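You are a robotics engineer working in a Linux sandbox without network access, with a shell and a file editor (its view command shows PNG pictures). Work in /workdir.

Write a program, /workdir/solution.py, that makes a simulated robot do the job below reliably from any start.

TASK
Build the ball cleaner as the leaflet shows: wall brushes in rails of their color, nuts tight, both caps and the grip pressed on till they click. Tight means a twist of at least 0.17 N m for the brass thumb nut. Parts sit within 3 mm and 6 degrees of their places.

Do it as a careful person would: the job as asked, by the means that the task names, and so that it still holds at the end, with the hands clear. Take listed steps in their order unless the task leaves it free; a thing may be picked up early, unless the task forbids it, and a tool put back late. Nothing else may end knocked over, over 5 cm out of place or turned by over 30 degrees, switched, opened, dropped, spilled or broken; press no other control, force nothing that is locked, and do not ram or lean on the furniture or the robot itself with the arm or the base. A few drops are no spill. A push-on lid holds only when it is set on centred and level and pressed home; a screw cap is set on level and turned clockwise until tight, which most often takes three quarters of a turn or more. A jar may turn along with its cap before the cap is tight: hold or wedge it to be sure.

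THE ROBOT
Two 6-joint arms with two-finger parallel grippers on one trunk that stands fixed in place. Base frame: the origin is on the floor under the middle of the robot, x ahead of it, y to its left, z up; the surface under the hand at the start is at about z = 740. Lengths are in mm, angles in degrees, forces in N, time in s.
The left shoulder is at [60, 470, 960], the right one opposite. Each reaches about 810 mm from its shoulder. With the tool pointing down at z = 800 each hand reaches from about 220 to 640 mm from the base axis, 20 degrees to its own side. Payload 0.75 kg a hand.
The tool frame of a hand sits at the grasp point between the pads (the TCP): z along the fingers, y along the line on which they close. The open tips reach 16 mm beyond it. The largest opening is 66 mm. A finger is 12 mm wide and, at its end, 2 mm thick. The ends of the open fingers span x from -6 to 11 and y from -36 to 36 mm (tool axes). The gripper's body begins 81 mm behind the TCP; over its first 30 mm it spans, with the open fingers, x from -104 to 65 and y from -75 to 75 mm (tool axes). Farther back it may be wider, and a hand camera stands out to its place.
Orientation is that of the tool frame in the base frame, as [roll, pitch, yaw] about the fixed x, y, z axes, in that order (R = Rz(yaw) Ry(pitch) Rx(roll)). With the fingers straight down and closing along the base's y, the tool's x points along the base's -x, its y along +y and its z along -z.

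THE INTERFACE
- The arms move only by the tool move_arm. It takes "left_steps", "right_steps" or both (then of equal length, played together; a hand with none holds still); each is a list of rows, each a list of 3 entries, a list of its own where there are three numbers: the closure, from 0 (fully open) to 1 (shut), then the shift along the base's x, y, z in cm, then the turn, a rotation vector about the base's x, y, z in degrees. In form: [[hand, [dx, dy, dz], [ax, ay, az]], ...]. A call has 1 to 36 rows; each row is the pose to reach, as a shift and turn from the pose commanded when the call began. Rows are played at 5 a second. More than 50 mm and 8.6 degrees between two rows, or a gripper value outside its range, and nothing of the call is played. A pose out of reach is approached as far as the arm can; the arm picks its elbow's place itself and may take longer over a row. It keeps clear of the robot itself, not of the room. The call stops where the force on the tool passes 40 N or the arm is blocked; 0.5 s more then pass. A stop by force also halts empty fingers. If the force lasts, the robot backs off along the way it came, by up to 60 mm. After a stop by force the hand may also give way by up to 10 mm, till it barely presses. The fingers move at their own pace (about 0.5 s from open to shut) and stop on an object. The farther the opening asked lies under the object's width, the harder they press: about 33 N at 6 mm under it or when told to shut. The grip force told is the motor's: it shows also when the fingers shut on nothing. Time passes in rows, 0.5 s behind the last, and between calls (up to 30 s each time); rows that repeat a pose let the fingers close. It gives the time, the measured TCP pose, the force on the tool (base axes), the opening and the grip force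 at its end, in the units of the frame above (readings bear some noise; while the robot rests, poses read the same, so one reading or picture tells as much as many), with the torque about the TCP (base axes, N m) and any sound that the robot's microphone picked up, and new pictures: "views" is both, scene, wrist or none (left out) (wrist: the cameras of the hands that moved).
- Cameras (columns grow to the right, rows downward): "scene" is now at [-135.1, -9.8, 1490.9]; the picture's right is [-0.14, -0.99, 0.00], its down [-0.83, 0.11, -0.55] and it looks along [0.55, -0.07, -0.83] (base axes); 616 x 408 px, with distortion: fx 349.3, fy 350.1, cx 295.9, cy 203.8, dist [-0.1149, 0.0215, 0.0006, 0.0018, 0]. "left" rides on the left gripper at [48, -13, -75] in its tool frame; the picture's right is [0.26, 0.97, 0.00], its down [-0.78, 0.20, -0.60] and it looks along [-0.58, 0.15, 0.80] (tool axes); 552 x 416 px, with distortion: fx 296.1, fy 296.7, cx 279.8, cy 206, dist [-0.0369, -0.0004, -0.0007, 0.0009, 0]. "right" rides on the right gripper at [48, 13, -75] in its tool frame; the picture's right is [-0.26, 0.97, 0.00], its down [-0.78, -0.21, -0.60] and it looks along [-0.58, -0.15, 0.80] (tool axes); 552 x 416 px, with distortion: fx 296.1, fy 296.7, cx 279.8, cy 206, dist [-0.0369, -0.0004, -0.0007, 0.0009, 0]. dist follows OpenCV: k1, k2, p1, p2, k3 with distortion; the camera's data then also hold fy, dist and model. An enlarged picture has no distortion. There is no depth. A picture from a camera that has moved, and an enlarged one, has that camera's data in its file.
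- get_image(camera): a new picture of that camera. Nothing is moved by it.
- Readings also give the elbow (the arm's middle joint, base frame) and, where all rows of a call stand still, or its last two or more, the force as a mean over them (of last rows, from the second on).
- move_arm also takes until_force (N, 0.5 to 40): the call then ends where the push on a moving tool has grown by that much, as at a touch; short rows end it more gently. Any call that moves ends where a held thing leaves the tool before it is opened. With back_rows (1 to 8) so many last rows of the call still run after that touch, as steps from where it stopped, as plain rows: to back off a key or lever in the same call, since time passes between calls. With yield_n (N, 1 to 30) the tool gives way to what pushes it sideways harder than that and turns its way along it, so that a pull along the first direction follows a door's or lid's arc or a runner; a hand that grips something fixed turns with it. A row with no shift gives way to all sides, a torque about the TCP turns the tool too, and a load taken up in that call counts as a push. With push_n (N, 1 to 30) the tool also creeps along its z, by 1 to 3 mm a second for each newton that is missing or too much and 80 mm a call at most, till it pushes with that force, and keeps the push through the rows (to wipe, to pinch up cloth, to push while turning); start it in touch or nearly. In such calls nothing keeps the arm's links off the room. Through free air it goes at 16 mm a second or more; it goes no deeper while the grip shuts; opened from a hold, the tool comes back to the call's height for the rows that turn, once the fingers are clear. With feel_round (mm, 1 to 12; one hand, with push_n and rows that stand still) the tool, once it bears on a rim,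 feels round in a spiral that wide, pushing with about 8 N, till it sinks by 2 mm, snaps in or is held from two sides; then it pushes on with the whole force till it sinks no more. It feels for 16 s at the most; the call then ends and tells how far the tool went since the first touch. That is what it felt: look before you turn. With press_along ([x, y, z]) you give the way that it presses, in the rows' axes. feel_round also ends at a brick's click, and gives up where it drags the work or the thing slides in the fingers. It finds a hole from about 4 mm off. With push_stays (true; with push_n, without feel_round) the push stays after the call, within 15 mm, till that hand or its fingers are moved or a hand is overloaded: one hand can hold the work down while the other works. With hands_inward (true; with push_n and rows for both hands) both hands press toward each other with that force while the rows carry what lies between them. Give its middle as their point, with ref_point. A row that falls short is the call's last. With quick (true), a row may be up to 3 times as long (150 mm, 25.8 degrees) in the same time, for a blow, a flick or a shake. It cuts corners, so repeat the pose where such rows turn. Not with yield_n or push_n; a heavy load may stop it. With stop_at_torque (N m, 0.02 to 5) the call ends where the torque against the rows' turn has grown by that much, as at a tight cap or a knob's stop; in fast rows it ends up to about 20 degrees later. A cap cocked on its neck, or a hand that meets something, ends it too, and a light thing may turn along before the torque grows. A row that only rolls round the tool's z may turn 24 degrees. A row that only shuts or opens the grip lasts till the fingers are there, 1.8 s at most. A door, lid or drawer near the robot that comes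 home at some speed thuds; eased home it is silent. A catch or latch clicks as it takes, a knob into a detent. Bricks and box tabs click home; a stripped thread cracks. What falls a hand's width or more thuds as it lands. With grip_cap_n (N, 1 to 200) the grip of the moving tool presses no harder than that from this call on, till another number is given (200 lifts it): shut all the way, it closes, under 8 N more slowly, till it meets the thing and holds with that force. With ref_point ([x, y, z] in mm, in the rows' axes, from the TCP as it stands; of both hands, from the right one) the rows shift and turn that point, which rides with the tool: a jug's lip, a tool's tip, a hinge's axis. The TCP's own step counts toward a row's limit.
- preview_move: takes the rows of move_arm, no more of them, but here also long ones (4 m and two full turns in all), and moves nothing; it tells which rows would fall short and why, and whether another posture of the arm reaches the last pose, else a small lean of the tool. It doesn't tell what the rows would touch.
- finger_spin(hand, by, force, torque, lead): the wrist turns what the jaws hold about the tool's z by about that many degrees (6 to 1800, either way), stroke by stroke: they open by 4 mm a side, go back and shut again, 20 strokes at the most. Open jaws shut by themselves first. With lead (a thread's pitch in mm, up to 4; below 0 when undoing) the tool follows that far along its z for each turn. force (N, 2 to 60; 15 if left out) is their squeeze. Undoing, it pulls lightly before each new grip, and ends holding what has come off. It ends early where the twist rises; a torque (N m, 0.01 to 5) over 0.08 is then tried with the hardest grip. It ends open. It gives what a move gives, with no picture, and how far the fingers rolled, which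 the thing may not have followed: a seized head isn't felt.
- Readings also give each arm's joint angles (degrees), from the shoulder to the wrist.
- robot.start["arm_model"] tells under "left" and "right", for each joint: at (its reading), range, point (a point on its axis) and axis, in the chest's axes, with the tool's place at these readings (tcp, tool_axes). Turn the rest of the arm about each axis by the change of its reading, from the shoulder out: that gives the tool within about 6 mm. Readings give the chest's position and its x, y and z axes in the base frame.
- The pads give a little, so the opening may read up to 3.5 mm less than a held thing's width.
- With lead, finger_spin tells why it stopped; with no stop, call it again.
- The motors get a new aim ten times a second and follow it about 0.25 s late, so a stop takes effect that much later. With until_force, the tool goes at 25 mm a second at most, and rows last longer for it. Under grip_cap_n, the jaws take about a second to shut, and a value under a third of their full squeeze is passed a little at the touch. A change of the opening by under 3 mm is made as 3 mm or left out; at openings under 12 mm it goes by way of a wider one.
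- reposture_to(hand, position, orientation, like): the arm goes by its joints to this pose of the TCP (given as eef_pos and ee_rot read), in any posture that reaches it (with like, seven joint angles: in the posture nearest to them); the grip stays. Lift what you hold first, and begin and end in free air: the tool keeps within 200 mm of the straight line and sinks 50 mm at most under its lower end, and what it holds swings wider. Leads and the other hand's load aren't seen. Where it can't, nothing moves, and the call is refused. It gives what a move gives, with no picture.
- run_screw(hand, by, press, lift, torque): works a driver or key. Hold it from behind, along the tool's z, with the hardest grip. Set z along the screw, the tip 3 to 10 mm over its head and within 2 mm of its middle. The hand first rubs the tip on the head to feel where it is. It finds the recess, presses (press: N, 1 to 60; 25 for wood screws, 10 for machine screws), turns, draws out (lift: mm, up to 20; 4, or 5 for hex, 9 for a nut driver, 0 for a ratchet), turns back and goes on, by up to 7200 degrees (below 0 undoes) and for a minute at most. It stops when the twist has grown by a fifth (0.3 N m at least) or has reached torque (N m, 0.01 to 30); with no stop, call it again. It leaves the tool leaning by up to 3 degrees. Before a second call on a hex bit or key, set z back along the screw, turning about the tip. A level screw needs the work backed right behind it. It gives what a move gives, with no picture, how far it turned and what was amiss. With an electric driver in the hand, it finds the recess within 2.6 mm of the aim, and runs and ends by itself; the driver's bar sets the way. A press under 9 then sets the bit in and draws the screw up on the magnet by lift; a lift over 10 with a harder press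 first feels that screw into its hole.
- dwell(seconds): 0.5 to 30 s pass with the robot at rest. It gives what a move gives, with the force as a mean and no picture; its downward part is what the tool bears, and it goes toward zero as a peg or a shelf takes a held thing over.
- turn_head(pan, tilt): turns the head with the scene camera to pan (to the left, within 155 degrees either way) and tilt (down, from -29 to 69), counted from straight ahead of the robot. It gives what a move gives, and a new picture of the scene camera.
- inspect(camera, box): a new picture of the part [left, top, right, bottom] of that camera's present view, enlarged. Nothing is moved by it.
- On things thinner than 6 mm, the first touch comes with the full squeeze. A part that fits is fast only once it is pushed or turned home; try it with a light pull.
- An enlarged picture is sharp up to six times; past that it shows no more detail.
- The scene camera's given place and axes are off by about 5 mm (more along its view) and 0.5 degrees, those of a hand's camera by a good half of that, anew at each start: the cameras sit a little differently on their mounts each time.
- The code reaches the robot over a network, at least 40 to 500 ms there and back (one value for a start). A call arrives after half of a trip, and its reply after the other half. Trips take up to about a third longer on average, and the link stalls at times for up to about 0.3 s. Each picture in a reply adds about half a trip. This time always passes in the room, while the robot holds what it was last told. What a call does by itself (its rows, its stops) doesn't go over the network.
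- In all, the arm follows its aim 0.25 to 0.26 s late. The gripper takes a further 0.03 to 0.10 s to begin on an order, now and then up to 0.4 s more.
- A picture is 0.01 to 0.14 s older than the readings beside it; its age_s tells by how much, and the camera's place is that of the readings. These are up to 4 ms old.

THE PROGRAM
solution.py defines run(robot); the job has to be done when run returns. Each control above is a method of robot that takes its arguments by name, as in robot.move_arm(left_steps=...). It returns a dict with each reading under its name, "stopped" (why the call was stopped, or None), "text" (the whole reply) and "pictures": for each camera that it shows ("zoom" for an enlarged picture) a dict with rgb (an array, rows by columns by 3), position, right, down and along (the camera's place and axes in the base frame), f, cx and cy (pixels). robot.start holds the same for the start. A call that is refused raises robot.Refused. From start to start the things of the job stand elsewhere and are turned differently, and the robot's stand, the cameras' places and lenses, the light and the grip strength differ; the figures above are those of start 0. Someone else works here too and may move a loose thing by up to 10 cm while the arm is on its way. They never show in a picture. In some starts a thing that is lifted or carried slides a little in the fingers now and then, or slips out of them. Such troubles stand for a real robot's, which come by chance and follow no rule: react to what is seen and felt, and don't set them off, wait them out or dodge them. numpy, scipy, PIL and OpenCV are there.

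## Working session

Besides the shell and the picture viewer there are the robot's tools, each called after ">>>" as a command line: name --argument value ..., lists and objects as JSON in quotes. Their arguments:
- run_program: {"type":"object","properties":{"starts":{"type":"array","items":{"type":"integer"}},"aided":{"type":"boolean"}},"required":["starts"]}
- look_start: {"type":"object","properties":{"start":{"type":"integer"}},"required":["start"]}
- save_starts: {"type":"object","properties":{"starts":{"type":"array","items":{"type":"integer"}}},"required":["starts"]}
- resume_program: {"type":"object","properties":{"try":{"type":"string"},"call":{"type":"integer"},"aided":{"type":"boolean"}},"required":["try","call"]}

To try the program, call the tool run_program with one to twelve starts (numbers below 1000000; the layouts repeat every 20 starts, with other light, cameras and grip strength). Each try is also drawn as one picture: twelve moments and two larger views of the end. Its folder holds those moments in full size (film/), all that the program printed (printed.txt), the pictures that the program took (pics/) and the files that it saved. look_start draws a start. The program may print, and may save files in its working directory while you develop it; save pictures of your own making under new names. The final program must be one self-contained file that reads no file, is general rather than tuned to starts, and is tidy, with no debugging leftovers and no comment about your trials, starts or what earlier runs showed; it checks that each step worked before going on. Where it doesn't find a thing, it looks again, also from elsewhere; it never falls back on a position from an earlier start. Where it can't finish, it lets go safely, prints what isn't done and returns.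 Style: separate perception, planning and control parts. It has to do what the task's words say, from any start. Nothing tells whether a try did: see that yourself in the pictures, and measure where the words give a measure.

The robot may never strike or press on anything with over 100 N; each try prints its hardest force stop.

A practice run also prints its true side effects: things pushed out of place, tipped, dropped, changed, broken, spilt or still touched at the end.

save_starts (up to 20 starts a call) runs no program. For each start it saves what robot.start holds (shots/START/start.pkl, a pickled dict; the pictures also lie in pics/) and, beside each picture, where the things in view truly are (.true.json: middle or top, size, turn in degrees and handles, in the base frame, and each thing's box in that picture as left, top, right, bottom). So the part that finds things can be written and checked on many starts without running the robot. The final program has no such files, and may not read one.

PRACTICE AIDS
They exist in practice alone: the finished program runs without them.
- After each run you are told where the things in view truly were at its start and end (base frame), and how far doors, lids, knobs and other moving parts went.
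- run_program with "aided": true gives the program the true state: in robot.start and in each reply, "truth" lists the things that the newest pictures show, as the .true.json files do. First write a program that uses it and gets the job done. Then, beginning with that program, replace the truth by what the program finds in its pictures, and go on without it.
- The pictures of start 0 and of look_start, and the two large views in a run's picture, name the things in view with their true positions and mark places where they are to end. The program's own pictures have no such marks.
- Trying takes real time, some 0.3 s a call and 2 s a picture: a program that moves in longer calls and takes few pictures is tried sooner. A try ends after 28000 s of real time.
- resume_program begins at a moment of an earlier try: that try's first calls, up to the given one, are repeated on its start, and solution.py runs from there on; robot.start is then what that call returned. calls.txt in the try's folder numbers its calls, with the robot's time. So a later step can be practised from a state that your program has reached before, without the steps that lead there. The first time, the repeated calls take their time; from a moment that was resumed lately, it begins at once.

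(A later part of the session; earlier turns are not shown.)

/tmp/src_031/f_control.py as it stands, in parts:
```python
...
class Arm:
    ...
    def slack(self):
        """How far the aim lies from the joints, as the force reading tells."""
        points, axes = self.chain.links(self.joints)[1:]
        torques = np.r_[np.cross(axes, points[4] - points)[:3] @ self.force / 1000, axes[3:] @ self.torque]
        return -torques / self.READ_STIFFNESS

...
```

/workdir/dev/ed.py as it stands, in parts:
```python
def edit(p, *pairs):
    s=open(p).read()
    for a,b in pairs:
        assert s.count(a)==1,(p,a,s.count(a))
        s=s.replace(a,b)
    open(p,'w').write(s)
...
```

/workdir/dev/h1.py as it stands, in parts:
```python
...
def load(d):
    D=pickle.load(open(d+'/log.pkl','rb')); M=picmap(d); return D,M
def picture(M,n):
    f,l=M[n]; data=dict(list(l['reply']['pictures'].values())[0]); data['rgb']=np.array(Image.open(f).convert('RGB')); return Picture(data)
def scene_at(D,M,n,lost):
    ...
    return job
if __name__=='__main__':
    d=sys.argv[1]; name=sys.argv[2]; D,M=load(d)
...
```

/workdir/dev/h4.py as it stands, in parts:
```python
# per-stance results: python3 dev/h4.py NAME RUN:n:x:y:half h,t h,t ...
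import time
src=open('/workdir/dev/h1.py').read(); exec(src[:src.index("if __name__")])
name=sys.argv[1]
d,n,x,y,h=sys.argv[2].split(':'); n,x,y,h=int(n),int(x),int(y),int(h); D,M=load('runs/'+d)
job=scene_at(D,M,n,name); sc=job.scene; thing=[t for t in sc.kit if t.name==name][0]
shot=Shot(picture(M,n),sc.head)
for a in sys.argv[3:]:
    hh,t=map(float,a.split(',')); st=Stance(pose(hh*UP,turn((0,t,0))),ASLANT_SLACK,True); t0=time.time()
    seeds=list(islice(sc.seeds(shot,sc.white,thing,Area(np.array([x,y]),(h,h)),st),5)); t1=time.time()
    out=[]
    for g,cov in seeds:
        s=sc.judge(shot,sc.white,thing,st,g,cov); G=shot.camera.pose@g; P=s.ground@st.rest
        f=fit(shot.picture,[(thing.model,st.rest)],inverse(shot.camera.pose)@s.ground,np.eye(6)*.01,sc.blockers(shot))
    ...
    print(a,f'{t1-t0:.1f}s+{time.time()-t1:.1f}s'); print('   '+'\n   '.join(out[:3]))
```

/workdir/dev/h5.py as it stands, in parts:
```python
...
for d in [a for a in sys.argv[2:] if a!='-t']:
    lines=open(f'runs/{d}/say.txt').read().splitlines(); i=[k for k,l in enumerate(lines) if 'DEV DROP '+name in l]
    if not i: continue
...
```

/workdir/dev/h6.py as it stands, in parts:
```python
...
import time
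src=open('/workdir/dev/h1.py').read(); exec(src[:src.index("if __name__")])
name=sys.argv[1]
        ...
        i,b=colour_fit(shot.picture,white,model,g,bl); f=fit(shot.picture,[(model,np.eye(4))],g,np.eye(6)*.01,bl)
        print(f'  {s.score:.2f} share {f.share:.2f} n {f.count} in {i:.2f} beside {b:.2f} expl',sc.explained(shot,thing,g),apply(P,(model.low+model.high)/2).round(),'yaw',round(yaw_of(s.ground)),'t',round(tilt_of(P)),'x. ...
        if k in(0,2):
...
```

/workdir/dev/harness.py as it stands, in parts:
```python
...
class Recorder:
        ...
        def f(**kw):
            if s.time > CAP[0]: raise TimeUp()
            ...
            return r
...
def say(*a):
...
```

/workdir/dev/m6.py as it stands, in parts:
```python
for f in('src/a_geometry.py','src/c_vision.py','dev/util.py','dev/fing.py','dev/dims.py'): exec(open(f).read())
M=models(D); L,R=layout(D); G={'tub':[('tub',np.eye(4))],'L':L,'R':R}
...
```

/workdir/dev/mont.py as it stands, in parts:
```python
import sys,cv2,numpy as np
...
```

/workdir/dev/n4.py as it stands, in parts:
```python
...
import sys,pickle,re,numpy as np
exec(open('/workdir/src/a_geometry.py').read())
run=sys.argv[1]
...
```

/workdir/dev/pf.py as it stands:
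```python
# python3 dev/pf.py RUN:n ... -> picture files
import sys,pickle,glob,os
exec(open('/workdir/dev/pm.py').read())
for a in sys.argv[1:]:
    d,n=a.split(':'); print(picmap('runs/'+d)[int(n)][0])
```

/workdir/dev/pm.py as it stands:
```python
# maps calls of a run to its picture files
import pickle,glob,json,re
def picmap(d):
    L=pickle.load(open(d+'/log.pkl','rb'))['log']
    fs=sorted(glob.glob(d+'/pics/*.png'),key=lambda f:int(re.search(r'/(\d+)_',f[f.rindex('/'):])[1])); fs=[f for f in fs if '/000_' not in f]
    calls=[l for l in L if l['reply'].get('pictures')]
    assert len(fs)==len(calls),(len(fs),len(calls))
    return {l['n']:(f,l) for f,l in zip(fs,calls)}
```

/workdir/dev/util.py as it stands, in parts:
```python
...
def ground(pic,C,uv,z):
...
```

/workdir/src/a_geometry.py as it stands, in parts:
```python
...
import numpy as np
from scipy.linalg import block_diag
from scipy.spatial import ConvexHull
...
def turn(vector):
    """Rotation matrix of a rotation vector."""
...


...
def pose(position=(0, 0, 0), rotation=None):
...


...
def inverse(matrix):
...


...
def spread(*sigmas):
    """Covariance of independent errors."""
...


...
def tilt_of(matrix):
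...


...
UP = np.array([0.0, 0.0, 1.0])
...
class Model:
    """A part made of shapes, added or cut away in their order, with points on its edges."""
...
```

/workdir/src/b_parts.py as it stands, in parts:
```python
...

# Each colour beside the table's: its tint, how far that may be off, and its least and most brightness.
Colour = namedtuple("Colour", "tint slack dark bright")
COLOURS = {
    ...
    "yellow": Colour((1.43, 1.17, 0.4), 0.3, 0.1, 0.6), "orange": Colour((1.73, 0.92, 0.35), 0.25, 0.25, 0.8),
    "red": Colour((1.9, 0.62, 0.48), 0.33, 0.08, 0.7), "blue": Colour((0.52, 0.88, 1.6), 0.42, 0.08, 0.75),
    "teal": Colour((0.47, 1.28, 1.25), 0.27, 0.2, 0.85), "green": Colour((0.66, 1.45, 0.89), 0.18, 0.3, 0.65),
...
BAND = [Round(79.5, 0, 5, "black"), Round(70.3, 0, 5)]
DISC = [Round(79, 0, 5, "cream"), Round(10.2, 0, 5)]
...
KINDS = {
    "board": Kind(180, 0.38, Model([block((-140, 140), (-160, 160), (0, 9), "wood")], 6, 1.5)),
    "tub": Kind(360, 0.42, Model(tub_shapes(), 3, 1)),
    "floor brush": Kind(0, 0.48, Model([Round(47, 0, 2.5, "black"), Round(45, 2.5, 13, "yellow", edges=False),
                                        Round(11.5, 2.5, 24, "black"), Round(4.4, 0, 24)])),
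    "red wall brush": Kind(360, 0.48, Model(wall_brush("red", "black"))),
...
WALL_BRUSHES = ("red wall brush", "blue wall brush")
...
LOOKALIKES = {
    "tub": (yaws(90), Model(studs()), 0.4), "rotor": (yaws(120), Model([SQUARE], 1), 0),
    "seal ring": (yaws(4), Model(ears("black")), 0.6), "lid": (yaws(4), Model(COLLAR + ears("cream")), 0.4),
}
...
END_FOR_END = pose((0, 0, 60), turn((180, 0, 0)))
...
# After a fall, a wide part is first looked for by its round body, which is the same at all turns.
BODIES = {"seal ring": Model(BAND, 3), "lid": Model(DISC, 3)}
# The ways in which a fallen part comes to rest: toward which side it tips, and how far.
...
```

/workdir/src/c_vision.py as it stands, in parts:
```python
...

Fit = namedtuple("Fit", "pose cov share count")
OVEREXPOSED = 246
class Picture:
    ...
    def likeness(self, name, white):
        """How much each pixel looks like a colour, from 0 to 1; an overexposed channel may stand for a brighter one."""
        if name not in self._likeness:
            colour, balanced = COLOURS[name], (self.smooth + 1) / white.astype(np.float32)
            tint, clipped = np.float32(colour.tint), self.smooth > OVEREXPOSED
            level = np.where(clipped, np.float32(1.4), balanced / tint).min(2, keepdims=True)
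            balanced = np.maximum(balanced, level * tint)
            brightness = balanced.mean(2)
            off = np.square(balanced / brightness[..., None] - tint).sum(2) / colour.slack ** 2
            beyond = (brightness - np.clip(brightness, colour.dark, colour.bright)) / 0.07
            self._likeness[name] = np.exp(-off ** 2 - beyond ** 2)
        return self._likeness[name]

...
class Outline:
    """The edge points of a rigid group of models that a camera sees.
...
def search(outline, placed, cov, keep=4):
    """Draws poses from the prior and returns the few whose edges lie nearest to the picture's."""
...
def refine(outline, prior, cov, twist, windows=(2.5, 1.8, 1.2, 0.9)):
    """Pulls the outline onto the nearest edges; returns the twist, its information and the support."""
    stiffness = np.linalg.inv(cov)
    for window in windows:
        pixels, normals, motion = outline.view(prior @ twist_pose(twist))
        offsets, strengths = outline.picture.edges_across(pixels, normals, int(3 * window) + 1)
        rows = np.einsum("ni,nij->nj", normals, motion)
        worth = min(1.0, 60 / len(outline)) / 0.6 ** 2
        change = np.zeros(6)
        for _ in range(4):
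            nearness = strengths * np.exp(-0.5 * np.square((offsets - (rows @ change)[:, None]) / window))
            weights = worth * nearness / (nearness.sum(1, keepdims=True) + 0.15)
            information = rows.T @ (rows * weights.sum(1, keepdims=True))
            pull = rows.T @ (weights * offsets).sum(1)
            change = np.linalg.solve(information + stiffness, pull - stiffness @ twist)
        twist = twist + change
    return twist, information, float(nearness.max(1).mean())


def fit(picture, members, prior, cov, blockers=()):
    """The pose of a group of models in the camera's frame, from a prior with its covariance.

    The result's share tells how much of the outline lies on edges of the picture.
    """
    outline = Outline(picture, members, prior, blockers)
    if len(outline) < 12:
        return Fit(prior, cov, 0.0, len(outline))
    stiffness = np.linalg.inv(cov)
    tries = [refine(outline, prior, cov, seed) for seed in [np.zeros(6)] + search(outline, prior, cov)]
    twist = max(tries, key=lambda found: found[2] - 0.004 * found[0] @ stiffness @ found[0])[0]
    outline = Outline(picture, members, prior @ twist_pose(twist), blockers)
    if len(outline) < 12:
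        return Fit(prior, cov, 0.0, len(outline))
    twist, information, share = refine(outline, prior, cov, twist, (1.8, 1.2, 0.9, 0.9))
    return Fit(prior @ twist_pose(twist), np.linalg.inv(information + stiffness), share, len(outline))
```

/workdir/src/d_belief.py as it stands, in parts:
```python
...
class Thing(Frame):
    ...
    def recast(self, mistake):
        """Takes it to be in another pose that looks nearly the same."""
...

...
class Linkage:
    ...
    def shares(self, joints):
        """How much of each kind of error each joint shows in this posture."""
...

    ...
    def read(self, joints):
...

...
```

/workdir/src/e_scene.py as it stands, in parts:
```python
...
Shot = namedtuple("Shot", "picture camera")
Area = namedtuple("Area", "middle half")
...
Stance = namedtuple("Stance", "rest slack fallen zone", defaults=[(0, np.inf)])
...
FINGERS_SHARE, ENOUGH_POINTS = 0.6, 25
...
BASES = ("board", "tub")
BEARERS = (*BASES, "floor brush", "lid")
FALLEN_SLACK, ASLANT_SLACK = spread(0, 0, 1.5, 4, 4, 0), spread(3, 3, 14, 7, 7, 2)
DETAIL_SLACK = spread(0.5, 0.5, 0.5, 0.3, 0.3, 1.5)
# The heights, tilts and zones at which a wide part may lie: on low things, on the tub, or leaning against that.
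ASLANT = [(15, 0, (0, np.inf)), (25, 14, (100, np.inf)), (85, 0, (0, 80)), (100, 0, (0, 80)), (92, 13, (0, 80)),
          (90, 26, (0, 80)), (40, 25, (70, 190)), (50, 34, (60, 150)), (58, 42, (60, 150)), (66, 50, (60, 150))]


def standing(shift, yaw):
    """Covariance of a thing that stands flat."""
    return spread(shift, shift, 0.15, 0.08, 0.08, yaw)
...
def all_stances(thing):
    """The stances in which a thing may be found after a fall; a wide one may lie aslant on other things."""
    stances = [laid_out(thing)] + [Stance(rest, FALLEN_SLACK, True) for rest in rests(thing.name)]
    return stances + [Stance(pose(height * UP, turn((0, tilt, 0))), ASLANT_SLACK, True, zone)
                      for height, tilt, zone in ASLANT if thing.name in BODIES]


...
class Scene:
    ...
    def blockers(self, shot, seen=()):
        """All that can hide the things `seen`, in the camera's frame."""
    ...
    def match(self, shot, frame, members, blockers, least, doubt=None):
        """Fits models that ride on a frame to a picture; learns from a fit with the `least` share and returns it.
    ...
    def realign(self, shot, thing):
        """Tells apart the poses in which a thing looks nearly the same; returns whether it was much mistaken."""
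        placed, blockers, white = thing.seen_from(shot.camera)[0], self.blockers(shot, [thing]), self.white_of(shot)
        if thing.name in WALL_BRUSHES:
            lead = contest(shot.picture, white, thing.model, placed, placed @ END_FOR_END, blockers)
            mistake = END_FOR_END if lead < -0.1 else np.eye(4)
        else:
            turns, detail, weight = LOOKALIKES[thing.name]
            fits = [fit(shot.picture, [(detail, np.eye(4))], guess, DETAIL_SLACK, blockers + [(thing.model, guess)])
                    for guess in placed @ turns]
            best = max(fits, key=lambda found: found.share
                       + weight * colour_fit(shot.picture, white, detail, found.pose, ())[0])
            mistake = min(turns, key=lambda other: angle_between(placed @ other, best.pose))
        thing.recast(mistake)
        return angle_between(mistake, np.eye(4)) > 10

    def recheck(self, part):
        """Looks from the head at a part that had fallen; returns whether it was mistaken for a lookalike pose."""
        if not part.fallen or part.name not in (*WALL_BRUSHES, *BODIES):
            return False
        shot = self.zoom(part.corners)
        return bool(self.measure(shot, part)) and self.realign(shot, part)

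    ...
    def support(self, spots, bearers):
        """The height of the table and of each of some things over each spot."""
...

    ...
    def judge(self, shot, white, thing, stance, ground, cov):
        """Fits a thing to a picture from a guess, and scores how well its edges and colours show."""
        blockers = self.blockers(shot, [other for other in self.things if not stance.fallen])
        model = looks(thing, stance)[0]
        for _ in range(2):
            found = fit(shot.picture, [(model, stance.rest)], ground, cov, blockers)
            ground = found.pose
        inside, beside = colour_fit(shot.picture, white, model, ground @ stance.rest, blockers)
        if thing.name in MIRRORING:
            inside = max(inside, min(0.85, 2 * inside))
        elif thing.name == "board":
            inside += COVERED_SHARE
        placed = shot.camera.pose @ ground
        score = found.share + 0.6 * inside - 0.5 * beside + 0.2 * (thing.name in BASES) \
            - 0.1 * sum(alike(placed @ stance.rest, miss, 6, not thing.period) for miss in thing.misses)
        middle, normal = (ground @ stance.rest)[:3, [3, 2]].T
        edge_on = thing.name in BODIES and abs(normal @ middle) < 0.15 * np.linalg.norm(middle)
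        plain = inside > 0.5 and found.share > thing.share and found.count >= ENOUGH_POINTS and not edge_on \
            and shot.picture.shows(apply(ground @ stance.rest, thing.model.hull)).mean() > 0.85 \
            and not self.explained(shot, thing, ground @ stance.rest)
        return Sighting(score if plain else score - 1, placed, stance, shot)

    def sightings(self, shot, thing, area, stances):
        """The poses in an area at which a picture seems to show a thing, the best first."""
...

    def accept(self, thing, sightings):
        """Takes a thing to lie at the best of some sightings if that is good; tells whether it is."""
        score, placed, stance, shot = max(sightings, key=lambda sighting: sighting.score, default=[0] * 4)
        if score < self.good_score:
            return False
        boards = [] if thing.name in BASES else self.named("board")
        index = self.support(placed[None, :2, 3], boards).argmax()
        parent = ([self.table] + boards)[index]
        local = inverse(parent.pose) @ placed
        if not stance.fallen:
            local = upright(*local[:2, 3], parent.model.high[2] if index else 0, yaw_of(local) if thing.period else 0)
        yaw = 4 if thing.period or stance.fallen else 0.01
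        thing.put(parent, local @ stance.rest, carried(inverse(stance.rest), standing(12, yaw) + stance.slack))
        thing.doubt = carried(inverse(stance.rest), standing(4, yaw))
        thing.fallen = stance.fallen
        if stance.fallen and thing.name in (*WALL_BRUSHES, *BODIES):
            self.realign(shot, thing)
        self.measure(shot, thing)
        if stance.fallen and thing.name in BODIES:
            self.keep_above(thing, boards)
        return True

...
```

```bash
cd /workdir; cp -r src /tmp/src_032; cat > /tmp/e.py <<'EOF'
exec(open('dev/ed.py').read())
edit('src/b_parts.py',
('''# Each colour beside the table's: its tint, how far that may be off, and its least and most brightness.
Colour = namedtuple("Colour", "tint slack dark bright")''',
'''# Each colour beside the table's: its tint, how far that may be off, its least and most brightness,
# and by how much a sheen may pale it.
Colour = namedtuple("Colour", "tint slack dark bright sheen", defaults=[0])'''),
('"red": Colour((1.9, 0.62, 0.48), 0.33, 0.08, 0.7), "blue": Colour((0.52, 0.88, 1.6), 0.42, 0.08, 0.75),',
 '"red": Colour((1.9, 0.62, 0.48), 0.33, 0.08, 0.78, 0.25), "blue": Colour((0.52, 0.88, 1.6), 0.42, 0.08, 0.8, 0.1),'),
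('BODIES = {"seal ring": Model(BAND, 3), "lid": Model(DISC, 3)}',
 'BODIES = {"floor brush": KINDS["floor brush"].model, "seal ring": Model(BAND, 3), "lid": Model(DISC, 3)}'))
edit('src/c_vision.py',
('Fit = namedtuple("Fit", "pose cov share count")', 'Fit = namedtuple("Fit", "pose cov share weakest count")'),
('''            off = np.square(balanced / brightness[..., None] - tint).sum(2) / colour.slack ** 2
''','''            away = balanced / brightness[..., None] - tint
            away -= np.clip(away @ (1 - tint) / np.square(1 - tint).sum(), 0, colour.sheen)[..., None] * (1 - tint)
            off = np.square(away).sum(2) / colour.slack ** 2
'''),
('''returns the twist, its information and the support."""''','''returns the twist, its information and two shares."""'''),
('''    return twist, information, float(nearness.max(1).mean())
''','''    support = nearness.max(1)
    weakest = eigvalsh(normals.T * support @ normals, normals.T @ normals + np.eye(2))[0]
    return twist, information, float(support.mean()), float(weakest)
'''),
('''    The result's share tells how much of the outline lies on edges of the picture.
''','''    The result tells what share of the outline lies on edges of the picture: in all, and in its weakest direction.
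'''),
('''    outline = Outline(picture, members, prior, blockers)
    if len(outline) < 12:
        return Fit(prior, cov, 0.0, len(outline))''','''    outline = Outline(picture, members, prior, blockers)
    if len(outline) < 12:
        return Fit(prior, cov, 0.0, 0.0, len(outline))'''),
('''        return Fit(prior, cov, 0.0, len(outline))
    twist, information, share = refine(''','''        return Fit(prior, cov, 0.0, 0.0, len(outline))
    twist, information, *shares = refine('''),
('np.linalg.inv(information + stiffness), share, len(outline))','np.linalg.inv(information + stiffness), *shares, len(outline))'))
edit('src/a_geometry.py',('from scipy.linalg import block_diag','from scipy.linalg import block_diag, eigvalsh'))
EOF
python3 /tmp/e.py; sed -i "s/share {f.share:.2f} n {f.count} in/share {f.share:.2f} weak {f.weakest:.2f} n {f.count} in/" dev/h6.py
(python3 dev/h6.py crank 032_start141:150:387:-162:30 032_start147:227:408:-167:30 032_start147:227:349:-135:15 032_start141:163:223:-282:15 > /tmp/o1 &  python3 dev/h6.py "red wall brush" 032_start140:199:346:94:15 032_start146:207:353:197:15 032_start149:58:525:258:15 032_start140:208:205:-535:15 > /tmp/o2; wait); cat /tmp/o1 /tmp/o2; grep -l "DEV DROP crank\|crank slipped" runs/*/say.txt | tr '\n' ' '
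```

```text
032_start141:150:387:-162:30 white [202.13 206.24 199.64]
  0.80 share 0.68 weak 0.58 n 198 in 0.97 beside 0.98 expl False [ 385. -164.  752.] yaw 4 t 58 x.z -0.85
  0.78 share 0.59 weak 0.56 n 219 in 0.98 beside 0.81 expl False [ 389. -161.  755.] yaw 0 t 6 x.z 0.09
  0.76 share 0.57 weak 0.54 n 220 in 0.98 beside 0.81 expl False [ 388. -161.  756.] yaw 1 t 5 x.z 0.08
  0.71 share 0.57 weak 0.53 n 221 in 0.98 beside 0.89 expl False [ 388. -161.  757.] yaw 2 t 0 x.z 0.01
032_start147:227:408:-167:30 white [248.19 241.   227.85]
  0.91 share 0.67 weak 0.57 n 219 in 0.98 beside 0.70 expl False [ 416. -170.  757.] yaw -5 t 0 x.z -0.0
  0.91 share 0.67 weak 0.57 n 219 in 0.98 beside 0.70 expl False [ 416. -170.  757.] yaw -5 t 0 x.z -0.0
  0.87 share 0.67 weak 0.55 n 215 in 0.97 beside 0.74 expl False [ 415. -170.  758.] yaw -8 t 4 x.z 0.01
  0.86 share 0.66 weak 0.59 n 220 in 0.98 beside 0.77 expl False [ 417. -170.  756.] yaw -4 t 3 x.z -0.05
032_start147:227:349:-135:15 white [248.19 241.   227.85]
  0.82 share 0.60 weak 0.06 n 154 in 0.96 beside 0.55 expl False [ 329. -147.  751.] yaw -85 t 78 x.z -0.98
  0.78 share 0.50 weak 0.18 n 196 in 0.98 beside 0.63 expl False [ 349. -118.  760.] yaw 95 t 102 x.z -0.97
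  -0.23 share 0.28 weak 0.27 n 148 in 0.98 beside 0.57 expl False [ 331. -121.  758.] yaw -85 t 105 x.z 0.97
  -0.31 share 0.47 weak 0.02 n 128 in 0.94 beside 0.47 expl False [ 331. -146.  751.] yaw 95 t 79 x.z 0.98
032_start141:163:223:-282:15 white [202.13 206.24 199.64]
  1.01 share 0.69 weak 0.19 n 177 in 0.98 beside 0.54 expl False [ 208. -298.  751.] yaw 0 t 114 x.z 0.91
  1.00 share 0.70 weak 0.08 n 173 in 0.98 beside 0.59 expl False [ 208. -268.  751.] yaw -179 t 114 x.z -0.91
  0.99 share 0.69 weak 0.07 n 178 in 0.98 beside 0.56 expl False [ 208. -272.  751.] yaw 1 t 114 x.z 0.91
  0.89 share 0.59 weak 0.00 n 200 in 0.99 beside 0.59 expl False [ 234. -300.  751.] yaw 1 t 66 x.z -0.91
032_start140:199:346:94:15 white [210.22 208.35 196.17]
  1.49 share 0.90 weak 0.85 n 126 in 0.99 beside 0.00 expl False [344.  96. 750.] yaw 45 t 89 x.z 1.0
  1.49 share 0.89 weak 0.85 n 126 in 0.99 beside 0.00 expl False [344.  96. 749.] yaw 45 t 89 x.z 1.0
  1.49 share 0.90 weak 0.85 n 126 in 0.98 beside 0.00 expl False [344.  96. 750.] yaw -135 t 91 x.z 1.0
  0.90 share 0.51 weak 0.44 n 126 in 0.76 beside 0.14 expl False [346.  83. 747.] yaw 136 t 92 x.z 1.0
032_start146:207:353:197:15 white [184.92 189.19 181.62]
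  1.51 share 0.92 weak 0.88 n 126 in 0.98 beside 0.00 expl False [352. 197. 749.] yaw 75 t 89 x.z 1.0
  1.51 share 0.93 weak 0.88 n 126 in 0.97 beside 0.00 expl False [353. 197. 748.] yaw -105 t 91 x.z 1.0
  1.50 share 0.93 weak 0.88 n 126 in 0.98 beside 0.04 expl False [353. 197. 748.] yaw 75 t 89 x.z 1.0
  1.34 share 0.84 weak 0.68 n 126 in 0.92 beside 0.10 expl False [352. 194. 748.] yaw -105 t 91 x.z 1.0
032_start149:58:525:258:15 white [250.97 244.27 230.64]
  1.33 share 0.81 weak 0.61 n 126 in 0.97 beside 0.13 expl False [523. 260. 754.] yaw 170 t 94 x.z 1.0
  1.31 share 0.81 weak 0.62 n 126 in 1.00 beside 0.20 expl False [523. 260. 753.] yaw -10 t 87 x.z 1.0
  1.30 share 0.80 weak 0.61 n 126 in 1.00 beside 0.20 expl False [522. 259. 755.] yaw -10 t 86 x.z 1.0
  -0.08 share 0.81 weak 0.64 n 127 in 0.25 beside 0.09 expl False [529. 261. 757.] yaw -10 t 93 x.z -1.0
032_start140:208:205:-535:15 white [210.22 208.35 196.17]
  1.13 share 0.62 weak 0.00 n 39 in 0.88 beside 0.13 expl False [ 206. -509.  746.] yaw 90 t 92 x.z -1.0
  1.12 share 0.60 weak 0.00 n 40 in 0.90 beside 0.09 expl False [ 207. -542.  747.] yaw 92 t 88 x.z -0.98
  -0.16 share 0.34 weak 0.04 n 19 in 0.75 beside 0.00 expl True [ 195. -520.  747.] yaw -175 t 88 x.z -0.99
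  -0.18 share 0.52 weak 0.03 n 32 in 0.65 beside 0.17 expl True [ 200. -528.  746.] yaw 7 t 104 x.z -0.95
runs/017_start11/say.txt runs/021_start11/say.txt runs/023_start108/say.txt runs/029_start387/say.txt runs/032_start141/say.txt runs/032_start147/say.txt runs/032_start150/say.txt 
```

```bash
cd /workdir; cat > /tmp/e.py <<'EOF'
exec(open('dev/ed.py').read())
edit('src/e_scene.py',
('BEARERS = (*BASES, "floor brush", "lid")','BEARERS = (*BASES, "floor brush", "lid", "port cap")'),
('''# The heights, tilts and zones at which a wide part may lie: on low things, on the tub, or leaning against that.
ASLANT = [(15, 0, (0, np.inf)), (25, 14, (100, np.inf)), (85, 0, (0, 80)), (100, 0, (0, 80)), (92, 13, (0, 80)),
          (90, 26, (0, 80)), (40, 25, (70, 190)), (50, 34, (60, 150)), (58, 42, (60, 150)), (66, 50, (60, 150))]
''','''# The heights, tilts and zones at which a wide part may lie: on low things, on the tub, or leaning against that.
ASLANT = [(15, 0, (0, np.inf)), (25, 14, (100, np.inf)), (85, 0, (0, 80)), (100, 0, (0, 80)), (92, 13, (0, 80)),
          (90, 26, (0, 80)), (40, 25, (70, 190)), (50, 34, (60, 150)), (58, 42, (60, 150)), (66, 50, (60, 150))]
# The floor brush is narrower; it may also lie in the tub, on its post.
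BRUSH_ASLANT = [(10, 0, (0, np.inf)), (14, 16, (100, np.inf)), (28, 36, (90, 140)), (38, 52, (80, 130)),
                (60, 0, (0, 35)), (70, 20, (0, 50)), (55, 25, (0, 35)), (48, 40, (0, 45)), (55, 55, (10, 60))]
'''),
('''    return stances + [Stance(pose(height * UP, turn((0, tilt, 0))), ASLANT_SLACK, True, zone)
                      for height, tilt, zone in ASLANT if thing.name in BODIES]
''','''    aslant = BRUSH_ASLANT if thing.name == "floor brush" else ASLANT if thing.name in BODIES else []
    return stances + [Stance(pose(height * UP, turn((0, tilt, 0))), ASLANT_SLACK, True, zone)
                      for height, tilt, zone in aslant]
'''),
('''            mistake = END_FOR_END if lead < -0.1 else np.eye(4)
        else:
''','''            mistake = END_FOR_END if lead < -0.1 else np.eye(4)
        elif thing.name in LOOKALIKES and tilt_of(thing.pose) < 65:
'''),
('''best.pose))
        thing.recast(mistake)
''','''best.pose))
        else:
            return False
        thing.recast(mistake)
'''),
('''part.name not in (*WALL_BRUSHES, *BODIES):''','''part.name not in (*WALL_BRUSHES, "seal ring", "lid"):'''),
('''            inside = max(inside, min(0.85, 2 * inside))
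''','''            inside, beside = max(inside, min(0.85, 2 * inside)), min(beside, 0.3)
'''),
('''        middle, normal = (ground @ stance.rest)[:3, [3, 2]].T
        edge_on = thing.name in BODIES and abs(normal @ middle) < 0.15 * np.linalg.norm(middle)
        plain = inside > 0.5 and found.share > thing.share and found.count >= ENOUGH_POINTS and not edge_on \\
''','''        middle, normal = (ground @ stance.rest)[:3, [3, 2]].T
        edge_on = thing.name in BODIES and abs(normal @ middle) < 0.15 * np.linalg.norm(middle)
        if stance.fallen:
            score -= 0.004 * tilt_of(placed) ** 2 / stance.slack[3, 3] + (found.weakest < 0.6 * thing.share)
        plain = inside > 0.5 and found.share > thing.share and found.count >= ENOUGH_POINTS and not edge_on \\
'''),
('''        if stance.fallen and thing.name in (*WALL_BRUSHES, *BODIES):
            self.realign''','''        if stance.fallen:
            self.realign'''))
EOF
python3 /tmp/e.py; grep -n "hint" src/e_scene.py; grep -n "HUNT floor" runs/032_start144/say.txt | head -3 | cut -c1-120;  grep -n "HUNT crank" runs/032_start141/say.txt | head -4 | cut -c1-120; python3 dev/pf.py 032_start144:49
```

```text
316:    def hunt(self, thing, shot, area, hints):
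331:            found += [self.judge(self.zoom(apply(hint, reach)), self.white, thing, stance,
332:                                 inverse(self.head.pose) @ hint, stance.slack) for hint in hints]
118:[51 108.8]   HUNT floor brush [283. -40.] False [283.4 -40.1 828.4] tilt 1 1s
121:[54 108.8]   HUNT floor brush [292   0] False [283.4 -40.1 828.4] tilt 1 1s
124:[56 108.8]   HUNT floor brush [292 390] False [283.4 -40.1 828.4] tilt 1 0s
261:[153 295.1]   HUNT crank [327. -73.] False [327.3 -73.4 894.4] tilt 1 15s
264:[157 295.1]   HUNT crank [292   0] False [327.3 -73.4 894.4] tilt 1 17s
267:[161 295.1]   HUNT crank [292 390] False [327.3 -73.4 894.4] tilt 1 17s
270:[165 295.1]   HUNT crank [ 292 -390] True [ 222.7 -282.4  759.8] tilt 114 17s
runs/032_start144/pics/062_zoom.png
```

```bash
cd /workdir; (python3 dev/h2.py "floor brush" 032_start144:49:283:-40:130 > /tmp/o1; python3 dev/h6.py "floor brush" 032_start144:49:283:-40:130 >> /tmp/o1; python3 dev/h2.py crank 032_start147:227:361:-93:130 032_start147:228:408:-167:15 >> /tmp/o1) & python3 dev/h2.py crank 032_start141:150:327:-73:130 032_start141:154:292:0:180 032_start141:158:292:390:180 032_start141:162:292:-390:180 > /tmp/o2; wait; cat /tmp/o1 /tmp/o2
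```

```text
032_start144:49:283:-40:130 5s 1.23 [304. -60. 748.] t41 | 1.17 [291. -59. 769.] t37 | 1.13 [302. -59. 751.] t43 | 1.10 [266. -60. 808.] t27
  -> [305.  -61.5 765.2] -161 42 5s
   no hand can bring the floor brush to its place
032_start144:49:283:-40:130 white [192.04 181.01 173.21]
  1.23 share 0.70 weak 0.66 n 137 in 0.89 beside 0.00 expl False [298. -66. 757.] yaw -155 t 41 x.z -0.58
  1.17 share 0.64 weak 0.58 n 163 in 0.84 beside 0.00 expl False [286. -64. 779.] yaw -133 t 37 x.z -0.6
  1.13 share 0.71 weak 0.64 n 143 in 0.89 beside 0.19 expl False [297. -65. 760.] yaw -139 t 43 x.z -0.66
  1.10 share 0.68 weak 0.66 n 142 in 0.76 beside 0.06 expl False [262. -64. 819.] yaw -144 t 27 x.z -0.45
032_start147:227:361:-93:130 4s 1.11 [ 418. -140.  740.] t0 | 1.09 [ 418. -140.  739.] t3 | 0.95 [ 349. -135.  762.] t98 | 0.93 [ 416. -196.  740.] t0
  -> [ 420.1 -139.4  739.4] -5 0 4s
  pick right [  0. -62.  25.] 0 lean 0 direct True 4s
032_start147:228:408:-167:15 2s 1.12 [ 420. -141.  736.] t2 | 1.10 [ 418. -140.  740.] t0 | 0.89 [ 418. -200.  738.] t4 | 0.85 [ 411. -139.  749.] t108
  -> [ 421.  -141.7  736.3] -6 2 2s
  pick right [  0. -62.  25.] 0 lean 0 direct True 2s
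032_start141:150:327:-73:130 4s 1.03 [ 391. -133.  737.] t6 | 1.00 [ 387. -131.  740.] t0 | -0.05 [ 227. -132.  746.] t79 | -0.13 [ 387. -191.  740.] t0
  -> [ 392.3 -133.2  736.5] 0 6 4s
  pick right [  0. -62.  25.] 0 lean 0 direct True 4s
032_start141:154:292:0:180 6s 1.14 [ 388. -132.  738.] t0 | 1.14 [ 387. -131.  740.] t0 | 1.01 [ 305. -128.  748.] t80 | 0.93 [222.  57. 758.] t92
  -> [ 390.9 -132.7  737.3] 1 2 6s
  pick right [  0. -16.   9.] -90 lean 0 direct True 6s
032_start141:158:292:390:180 5s -0.44 [262. 532. 740.] t0 | -0.51 [277. 570. 740.] t0 | -0.52 [215. 509. 740.] t0 | -0.87 [205. 565. 740.] t0
032_start141:162:292:-390:180 5s -0.10 [ 220. -356.  744.] t66 | -0.12 [ 219. -278.  744.] t66 | -0.12 [ 219. -301.  744.] t66 | -0.37 [ 420. -411.  740.] t0
```

View /tmp/h6_032_start144_49.png

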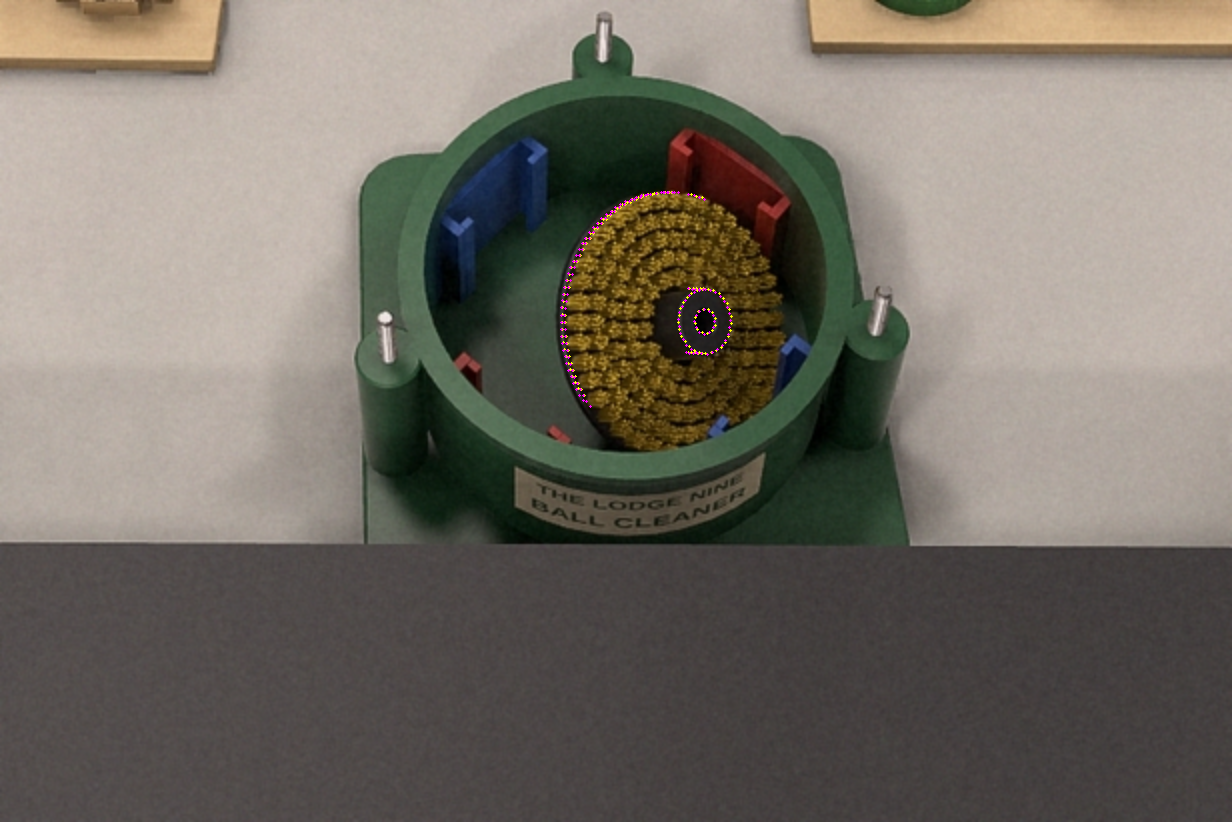

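```bash
cd /workdir; cat > /tmp/e.py <<'EOF'
exec(open('dev/ed.py').read())
edit('src/e_scene.py',
('''FALLEN_SLACK, ASLANT_SLACK = spread(0, 0, 1.5, 4, 4, 0), spread(3, 3, 14, 7, 7, 2)
DETAIL_SLACK = spread(0.5, 0.5, 0.5, 0.3, 0.3, 1.5)
''','''FALLEN_SLACK, DETAIL_SLACK = spread(0, 0, 1.5, 4, 4, 0), spread(0.5, 0.5, 0.5, 0.3, 0.3, 1.5)
'''),
('''BRUSH_ASLANT = [(10, 0, (0, np.inf)), (14, 16, (100, np.inf)), (28, 36, (90, 140)), (38, 52, (80, 130)),
                (60, 0, (0, 35)), (70, 20, (0, 50)), (55, 25, (0, 35)), (48, 40, (0, 45)), (55, 55, (10, 60))]
''','''BRUSH_ASLANT = [(8, 8, (100, np.inf)), (17, 20, (100, np.inf)), (28, 36, (90, 140)), (38, 52, (80, 130)),
                (60, 5, (0, 35)), (70, 20, (0, 50)), (46, 40, (0, 35)), (56, 56, (10, 60))]
'''),
('''    aslant = BRUSH_ASLANT if thing.name == "floor brush" else ASLANT if thing.name in BODIES else []
    return stances + [Stance(pose(height * UP, turn((0, tilt, 0))), ASLANT_SLACK, True, zone)
                      for height, tilt, zone in aslant]
''','''    aslant, play = (BRUSH_ASLANT, 4) if thing.name == "floor brush" else (ASLANT, 14)
    return stances + [Stance(pose(height * UP, turn((0, tilt, 0))), spread(3, 3, play, 7, 7, 2), True, zone)
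                      for height, tilt, zone in aslant if thing.name in BODIES]
'''))
EOF
python3 /tmp/e.py; sed -i 's/ASLANT_SLACK/spread(3,3,14,7,7,2)/' dev/h4.py; python3 dev/h2.py "floor brush" 032_start144:49:283:-40:130 032_start144:52:292:0:180; grep -n "HUNT nut\|APPROACH nut\|RELEASED nut" runs/032_start148/say.txt | sed -n 8,12p | cut -c1-100; grep -n "^\[18[0-9] " runs/032_start148/say.txt | grep "fit right nut" | cut -c1-140
```

```text
032_start144:49:283:-40:130 5s 1.12 [266. -60. 809.] t27 | 1.11 [291. -62. 769.] t35 | 1.09 [293. -60. 765.] t37 | 1.06 [266. -60. 808.] t27
  -> [266.  -60.4 809.2] -120 27 5s
  pick right [ 0.  0. 20.] -40 lean 26 direct False 6s
032_start144:52:292:0:180 6s 1.12 [265. -60. 811.] t26 | 1.11 [283. -58. 781.] t35 | 1.04 [266. -60. 809.] t26 | 1.01 [286. -58. 774.] t39
  -> [266.3 -61.1 809.6] -121 28 6s
  pick right [ 0.  0. 20.] -40 lean 26 direct False 7s
322:[161 256.8] ===== APPROACH nut right [ 0.  0. 11.] yaw -160 lean 18 tilt 18 w 25 at [ 611. -159.
359:[180 278.6]   HUNT nut [419. -86.] True [501.9 -97.8 739.4] tilt 0 6s
363:[180 278.6] ===== APPROACH nut right [ 0.  0. 11.] yaw 120 lean 0 tilt 0 w 25 at [502. -98. 739.
388:[198 310.9]   RELEASED nut [ 0.3 -0.6 -4.9 -0.4  0.1 -0. ]
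391:[198 310.9] ===== APPROACH nut right [ 0.  0. 11.] yaw 140 lean 0 tilt 0 w 25 at [ 272. -124.  8
365:[182 292.1]   fit right nut share 0.89 n 64 twist [ 3.7 -0.4 -6.4  0.5 -0.7 -0.8] 0.1s 
367:[184 293.8]   fit right nut share 0.86 n 64 twist [ 0.1  0.8 -0.2  0.2 -0.7 -0.1] 0.1s 
371:[188 298.3]   fit right nut share 0.84 n 45 twist [-0.2  0.5 -0.7 -1.4 -1.2  0. ] 0.1s 
```

```bash
cd /workdir; python3 dev/h6.py nut 032_start148:182:503:-97:12 032_start148:184:503:-97:12 032_start148:178:503:-97:15 032_start148:120:631:-145:12; python3 dev/mont.py /tmp/m.png 2 0.6 /tmp/h6_032_start148_182.png /tmp/h6_032_start148_184.png /tmp/h6_032_start148_178.png /tmp/h6_032_start148_120.png
```

```text
032_start148:182:503:-97:12 white [164.17 163.67 159.34]
  0.13 share 0.92 weak 0.88 n 64 in 0.35 beside 0.00 expl False [504. -98. 745.] yaw 0 t 2 x.z 0.04
  0.04 share 0.84 weak 0.79 n 64 in 0.35 beside 0.00 expl False [504. -99. 746.] yaw 0 t 0 x.z 0.01
  0.04 share 0.80 weak 0.77 n 118 in 0.42 beside 0.01 expl False [504. -98. 752.] yaw 0 t 179 x.z -0.02
  -0.09 share 0.68 weak 0.58 n 65 in 0.39 beside 0.00 expl False [503. -96. 745.] yaw -74 t 41 x.z -0.64
032_start148:184:503:-97:12 white [151.84 151.07 147.66]
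  1.15 share 0.84 weak 0.77 n 64 in 0.50 beside 0.00 expl False [504. -99. 746.] yaw 0 t 1 x.z 0.01
  1.14 share 0.85 weak 0.77 n 64 in 0.50 beside 0.00 expl False [504. -99. 746.] yaw 0 t 1 x.z 0.01
  1.14 share 0.85 weak 0.77 n 64 in 0.50 beside 0.00 expl False [504. -99. 746.] yaw 0 t 1 x.z 0.01
  1.09 share 0.76 weak 0.70 n 118 in 0.55 beside 0.00 expl False [504. -98. 752.] yaw 0 t 179 x.z 0.01
032_start148:178:503:-97:15 white [183.82 182.4  178.27]
032_start148:120:631:-145:12 white [184.07 182.74 178.39]
```

View /tmp/m.png

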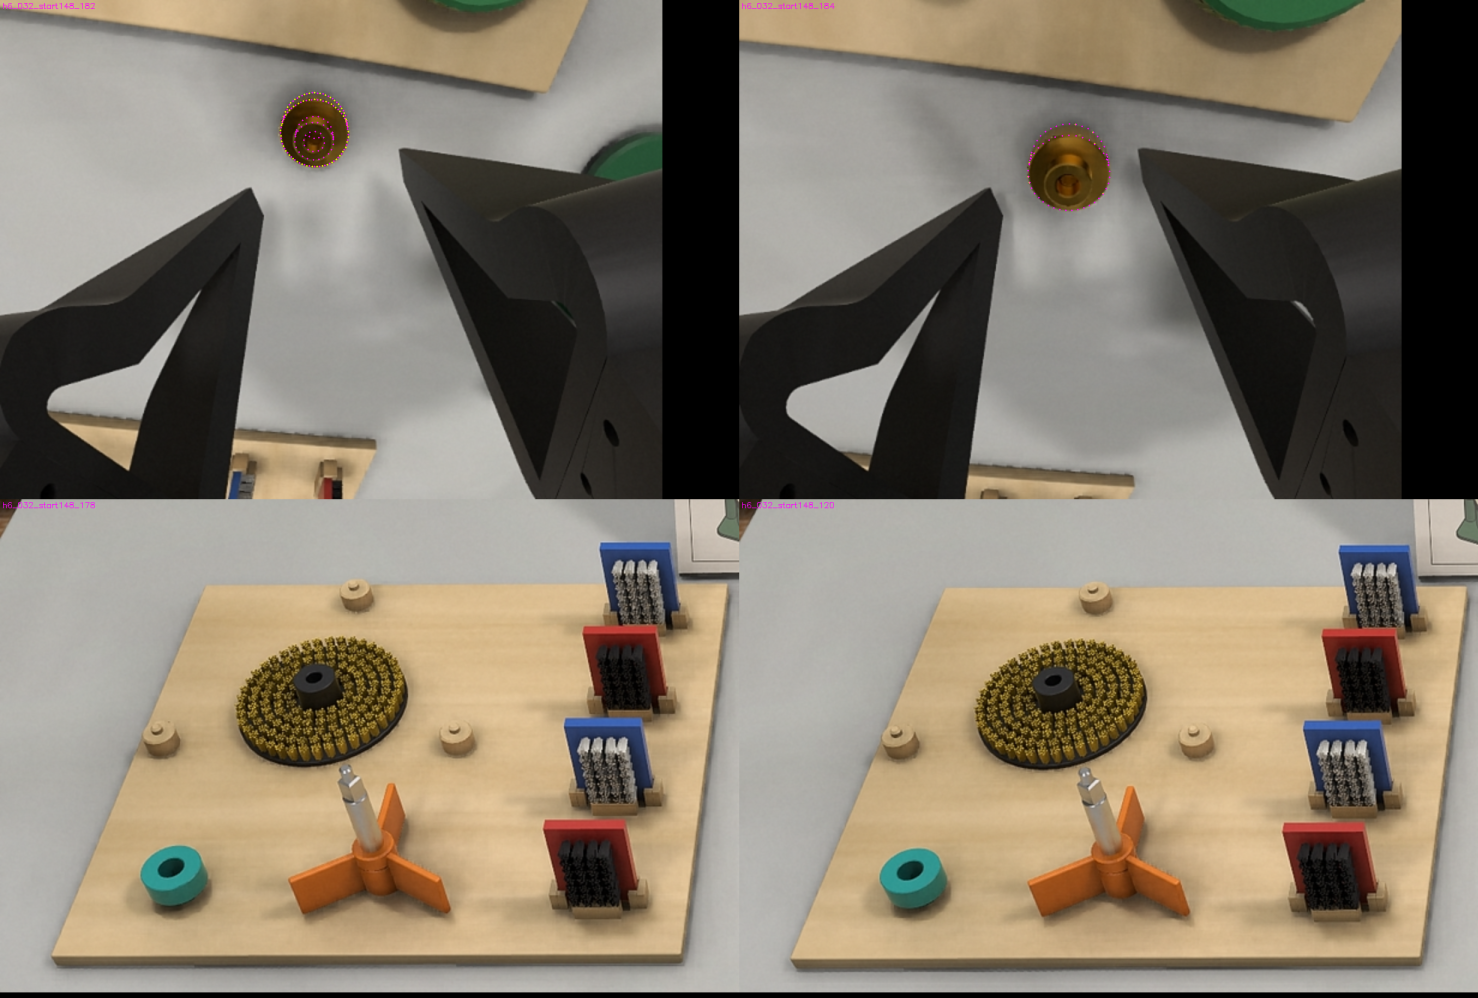

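```bash
cd /workdir; cat > dev/h7.py <<'EOF'
# stance contest in close-ups: python3 dev/h7.py NAME RUN...
import time,ast
src=open('/workdir/dev/h1.py').read(); exec(src[:src.index("if __name__")])
name=sys.argv[1]
for d in sys.argv[2:]:
    lines=open(f'runs/{d}/say.txt').read().splitlines(); D=None
    for i,l in enumerate(lines):
        if 'DEV DROP '+name in l or name+' slipped' in l:
            rest=lines[i:]; k=[j for j,x in enumerate(rest) if 'HUNT '+name in x]
            if not k: continue
            n0=int(re.match(r'\[(\d+)',[x for x in rest if 'SURVEY' in x][0])[1]); n1=int(re.match(r'\[(\d+)',rest[k[0]])[1])
            tr=[]
            for x in rest[k[0]+1:k[0]+4]:
                if 'TRUE' in x: tr.append(ast.literal_eval(x[x.index('{'):]))
            m=re.search(r'(True|False) \[ *(\S+) +(\S+) +',rest[k[0]]); xy=np.array([float(m[2]),float(m[3])])
            if not tr: continue
            t=min(tr,key=lambda t:np.linalg.norm(np.array(t['centre'][:2])-xy))
            if D is None: D,M=load('runs/'+d)
            out={}
            for n in range(n0+2,n1+1):
                if n not in M: continue
                job=scene_at(D,M,n,name); sc=job.scene; thing=[x for x in sc.kit if x.name==name][0]; shot=Shot(picture(M,n),sc.head)
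                for s in sc.sightings(shot,thing,Area(np.array(t['centre'][:2]),(15,15)),all_stances(thing)):
                    P=s.ground@s.stance.rest; f=fit(shot.picture,[(thing.model,np.eye(4))],inverse(sc.head.pose)@P,np.eye(6)*.01,sc.blockers(shot))
                    key=round(tilt_of(s.stance.rest))
                    if key not in out or s.score>out[key][0]: out[key]=(s.score,f.share,f.count)
                if out: break
            print(d,n,'TRUE',t['centre'],'tilt',t.get('tilt'),'|',' | '.join(f"t{k}: {v[0]:.2f} sh{v[1]:.2f} n{v[2]}" for k,v in sorted(out.items(),key=lambda e:-e[1][0])),flush=True)
EOF
for n in nut bushing "port cap" "shaft cap"; do echo "$n: $(grep -l "DEV DROP $n\|$n slipped" runs/0{28,29,30,31,32}*/say.txt | cut -d/ -f2 | tr '\n' ' ')"; done
R() { grep -l "DEV DROP $1\|$1 slipped" runs/0{28,29,30,31,32}*/say.txt | cut -d/ -f2; }
(python3 dev/h7.py nut $(R nut) > /tmp/o1 2>&1 & (python3 dev/h7.py bushing $(R bushing); python3 dev/h7.py "port cap" $(R "port cap"); python3 dev/h7.py "shaft cap" $(R "shaft cap")) > /tmp/o2 2>&1; wait); cat /tmp/o1 /tmp/o2 | cut -c1-200
```

```text
nut: 029_start355 032_start142 032_start145 032_start148 
bushing: 032_start142 032_start145 032_start148 
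port cap: 032_start142 032_start145 032_start148 
shaft cap: 032_start141 032_start147 032_start150 
029_start355 324 TRUE [605.0, -172.0, 761.0] tilt 90 | t90: 1.28 sh0.82 n114 | t51: 0.85 sh0.57 n77 | t0: -0.13 sh0.51 n73 | t180: -0.21 sh0.47 n116
032_start142 110 TRUE [672.0, -155.0, 757.0] tilt 0 | t0: 1.23 sh0.75 n75 | t90: 1.14 sh0.63 n76 | t51: 1.02 sh0.57 n60 | t180: -0.04 sh0.46 n115
032_start142 150 TRUE [522.0, -107.0, 748.0] tilt 0 | t0: 1.29 sh0.72 n73 | t51: 1.21 sh0.68 n60 | t90: 1.20 sh0.64 n74 | t180: 0.02 sh0.45 n118
032_start145 156 TRUE [643.0, -130.0, 757.0] tilt 0 | t0: 1.28 sh0.74 n76 | t90: 1.15 sh0.63 n76 | t51: 1.14 sh0.61 n59 | t180: -0.01 sh0.48 n115
032_start145 217 TRUE [562.0, -127.0, 757.0] tilt 0 | t0: 1.25 sh0.70 n73 | t51: 1.24 sh0.73 n65 | t90: 1.20 sh0.67 n76 | t180: 0.02 sh0.47 n118
032_start148 122 TRUE [631.0, -145.0, 757.0] tilt 180 | t0: 1.21 sh0.71 n74 | t90: 1.18 sh0.64 n76 | t51: 0.97 sh0.71 n59 | t180: 0.90 sh0.63 n115
032_start148 180 TRUE [507.0, -95.0, 748.0] tilt 180 | t0: 1.20 sh0.78 n71 | t51: 1.15 sh0.69 n63 | t180: 1.13 sh0.70 n120 | t90: 1.07 sh0.66 n72
032_start148 327 TRUE [273.0, -121.0, 837.0] tilt 180 | t0: 1.25 sh0.79 n68 | t180: 1.15 sh0.66 n121 | t51: 1.11 sh0.59 n72 | t90: -0.22 sh0.46 n81
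grep: runs/028*/say.txt: No such file or directory
032_start142 247 TRUE [503.0, 439.0, 758.0] tilt 180 | t180: 1.32 sh0.87 n147 | t0: 1.26 sh0.79 n108 | t90: 1.11 sh0.64 n111 | t50: -0.08 sh0.48 n103
032_start145 312 TRUE [471.0, 404.0, 758.0] tilt 0 | t0: 1.39 sh0.91 n108 | t90: 1.12 sh0.62 n110 | t180: 0.03 sh0.55 n147 | t50: -0.08 sh0.48 n105
032_start148 590 TRUE [480.0, 347.0, 758.0] tilt 0 | t0: 1.38 sh0.89 n91 | t90: 1.10 sh0.64 n91 | t180: -0.04 sh0.50 n134 | t50: -1.25 sh0.45 n140
grep: runs/028*/say.txt: No such file or directory
032_start142 199 TRUE [468.0, -169.0, 755.0] tilt 0 | t0: 1.40 sh0.88 n117 | t90: 1.09 sh0.65 n118 | t180: -0.06 sh0.49 n210
032_start145 265 TRUE [470.0, -168.0, 755.0] tilt 0 | t0: 1.32 sh0.88 n118 | t90: 0.98 sh0.63 n118 | t180: -0.14 sh0.49 n211
032_start148 540 TRUE [394.0, -108.0, 753.0] tilt 14 | t0: 1.34 sh0.86 n64 | t90: -0.08 sh0.56 n90 | t180: -1.30 sh0.33 n146
grep: runs/028*/say.txt: No such file or directory
032_start141 237 TRUE [487.0, -163.0, 770.0] tilt 0 | t0: 1.42 sh0.88 n60 | t180: 1.40 sh0.88 n60 | t90: 1.31 sh0.86 n60
032_start147 324 TRUE [530.0, -218.0, 757.0] tilt 0 | t0: 1.44 sh0.88 n60 | t180: 1.43 sh0.89 n60 | t90: 1.34 sh0.83 n60
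032_start150 332 TRUE [529.0, -219.0, 757.0] tilt 0 | t0: 1.47 sh0.90 n60 | t180: 1.47 sh0.90 n60 | t90: 1.37 sh0.85 n60grep: runs/028*/say.txt: No such file or directory
grep: runs/028*/say.txt: No such file or directory
grep: runs/028*/say.txt: No such file or directory
grep: runs/028*/say.txt: No such file or directory
grep: runs/028*/say.txt: No such file or directory
```

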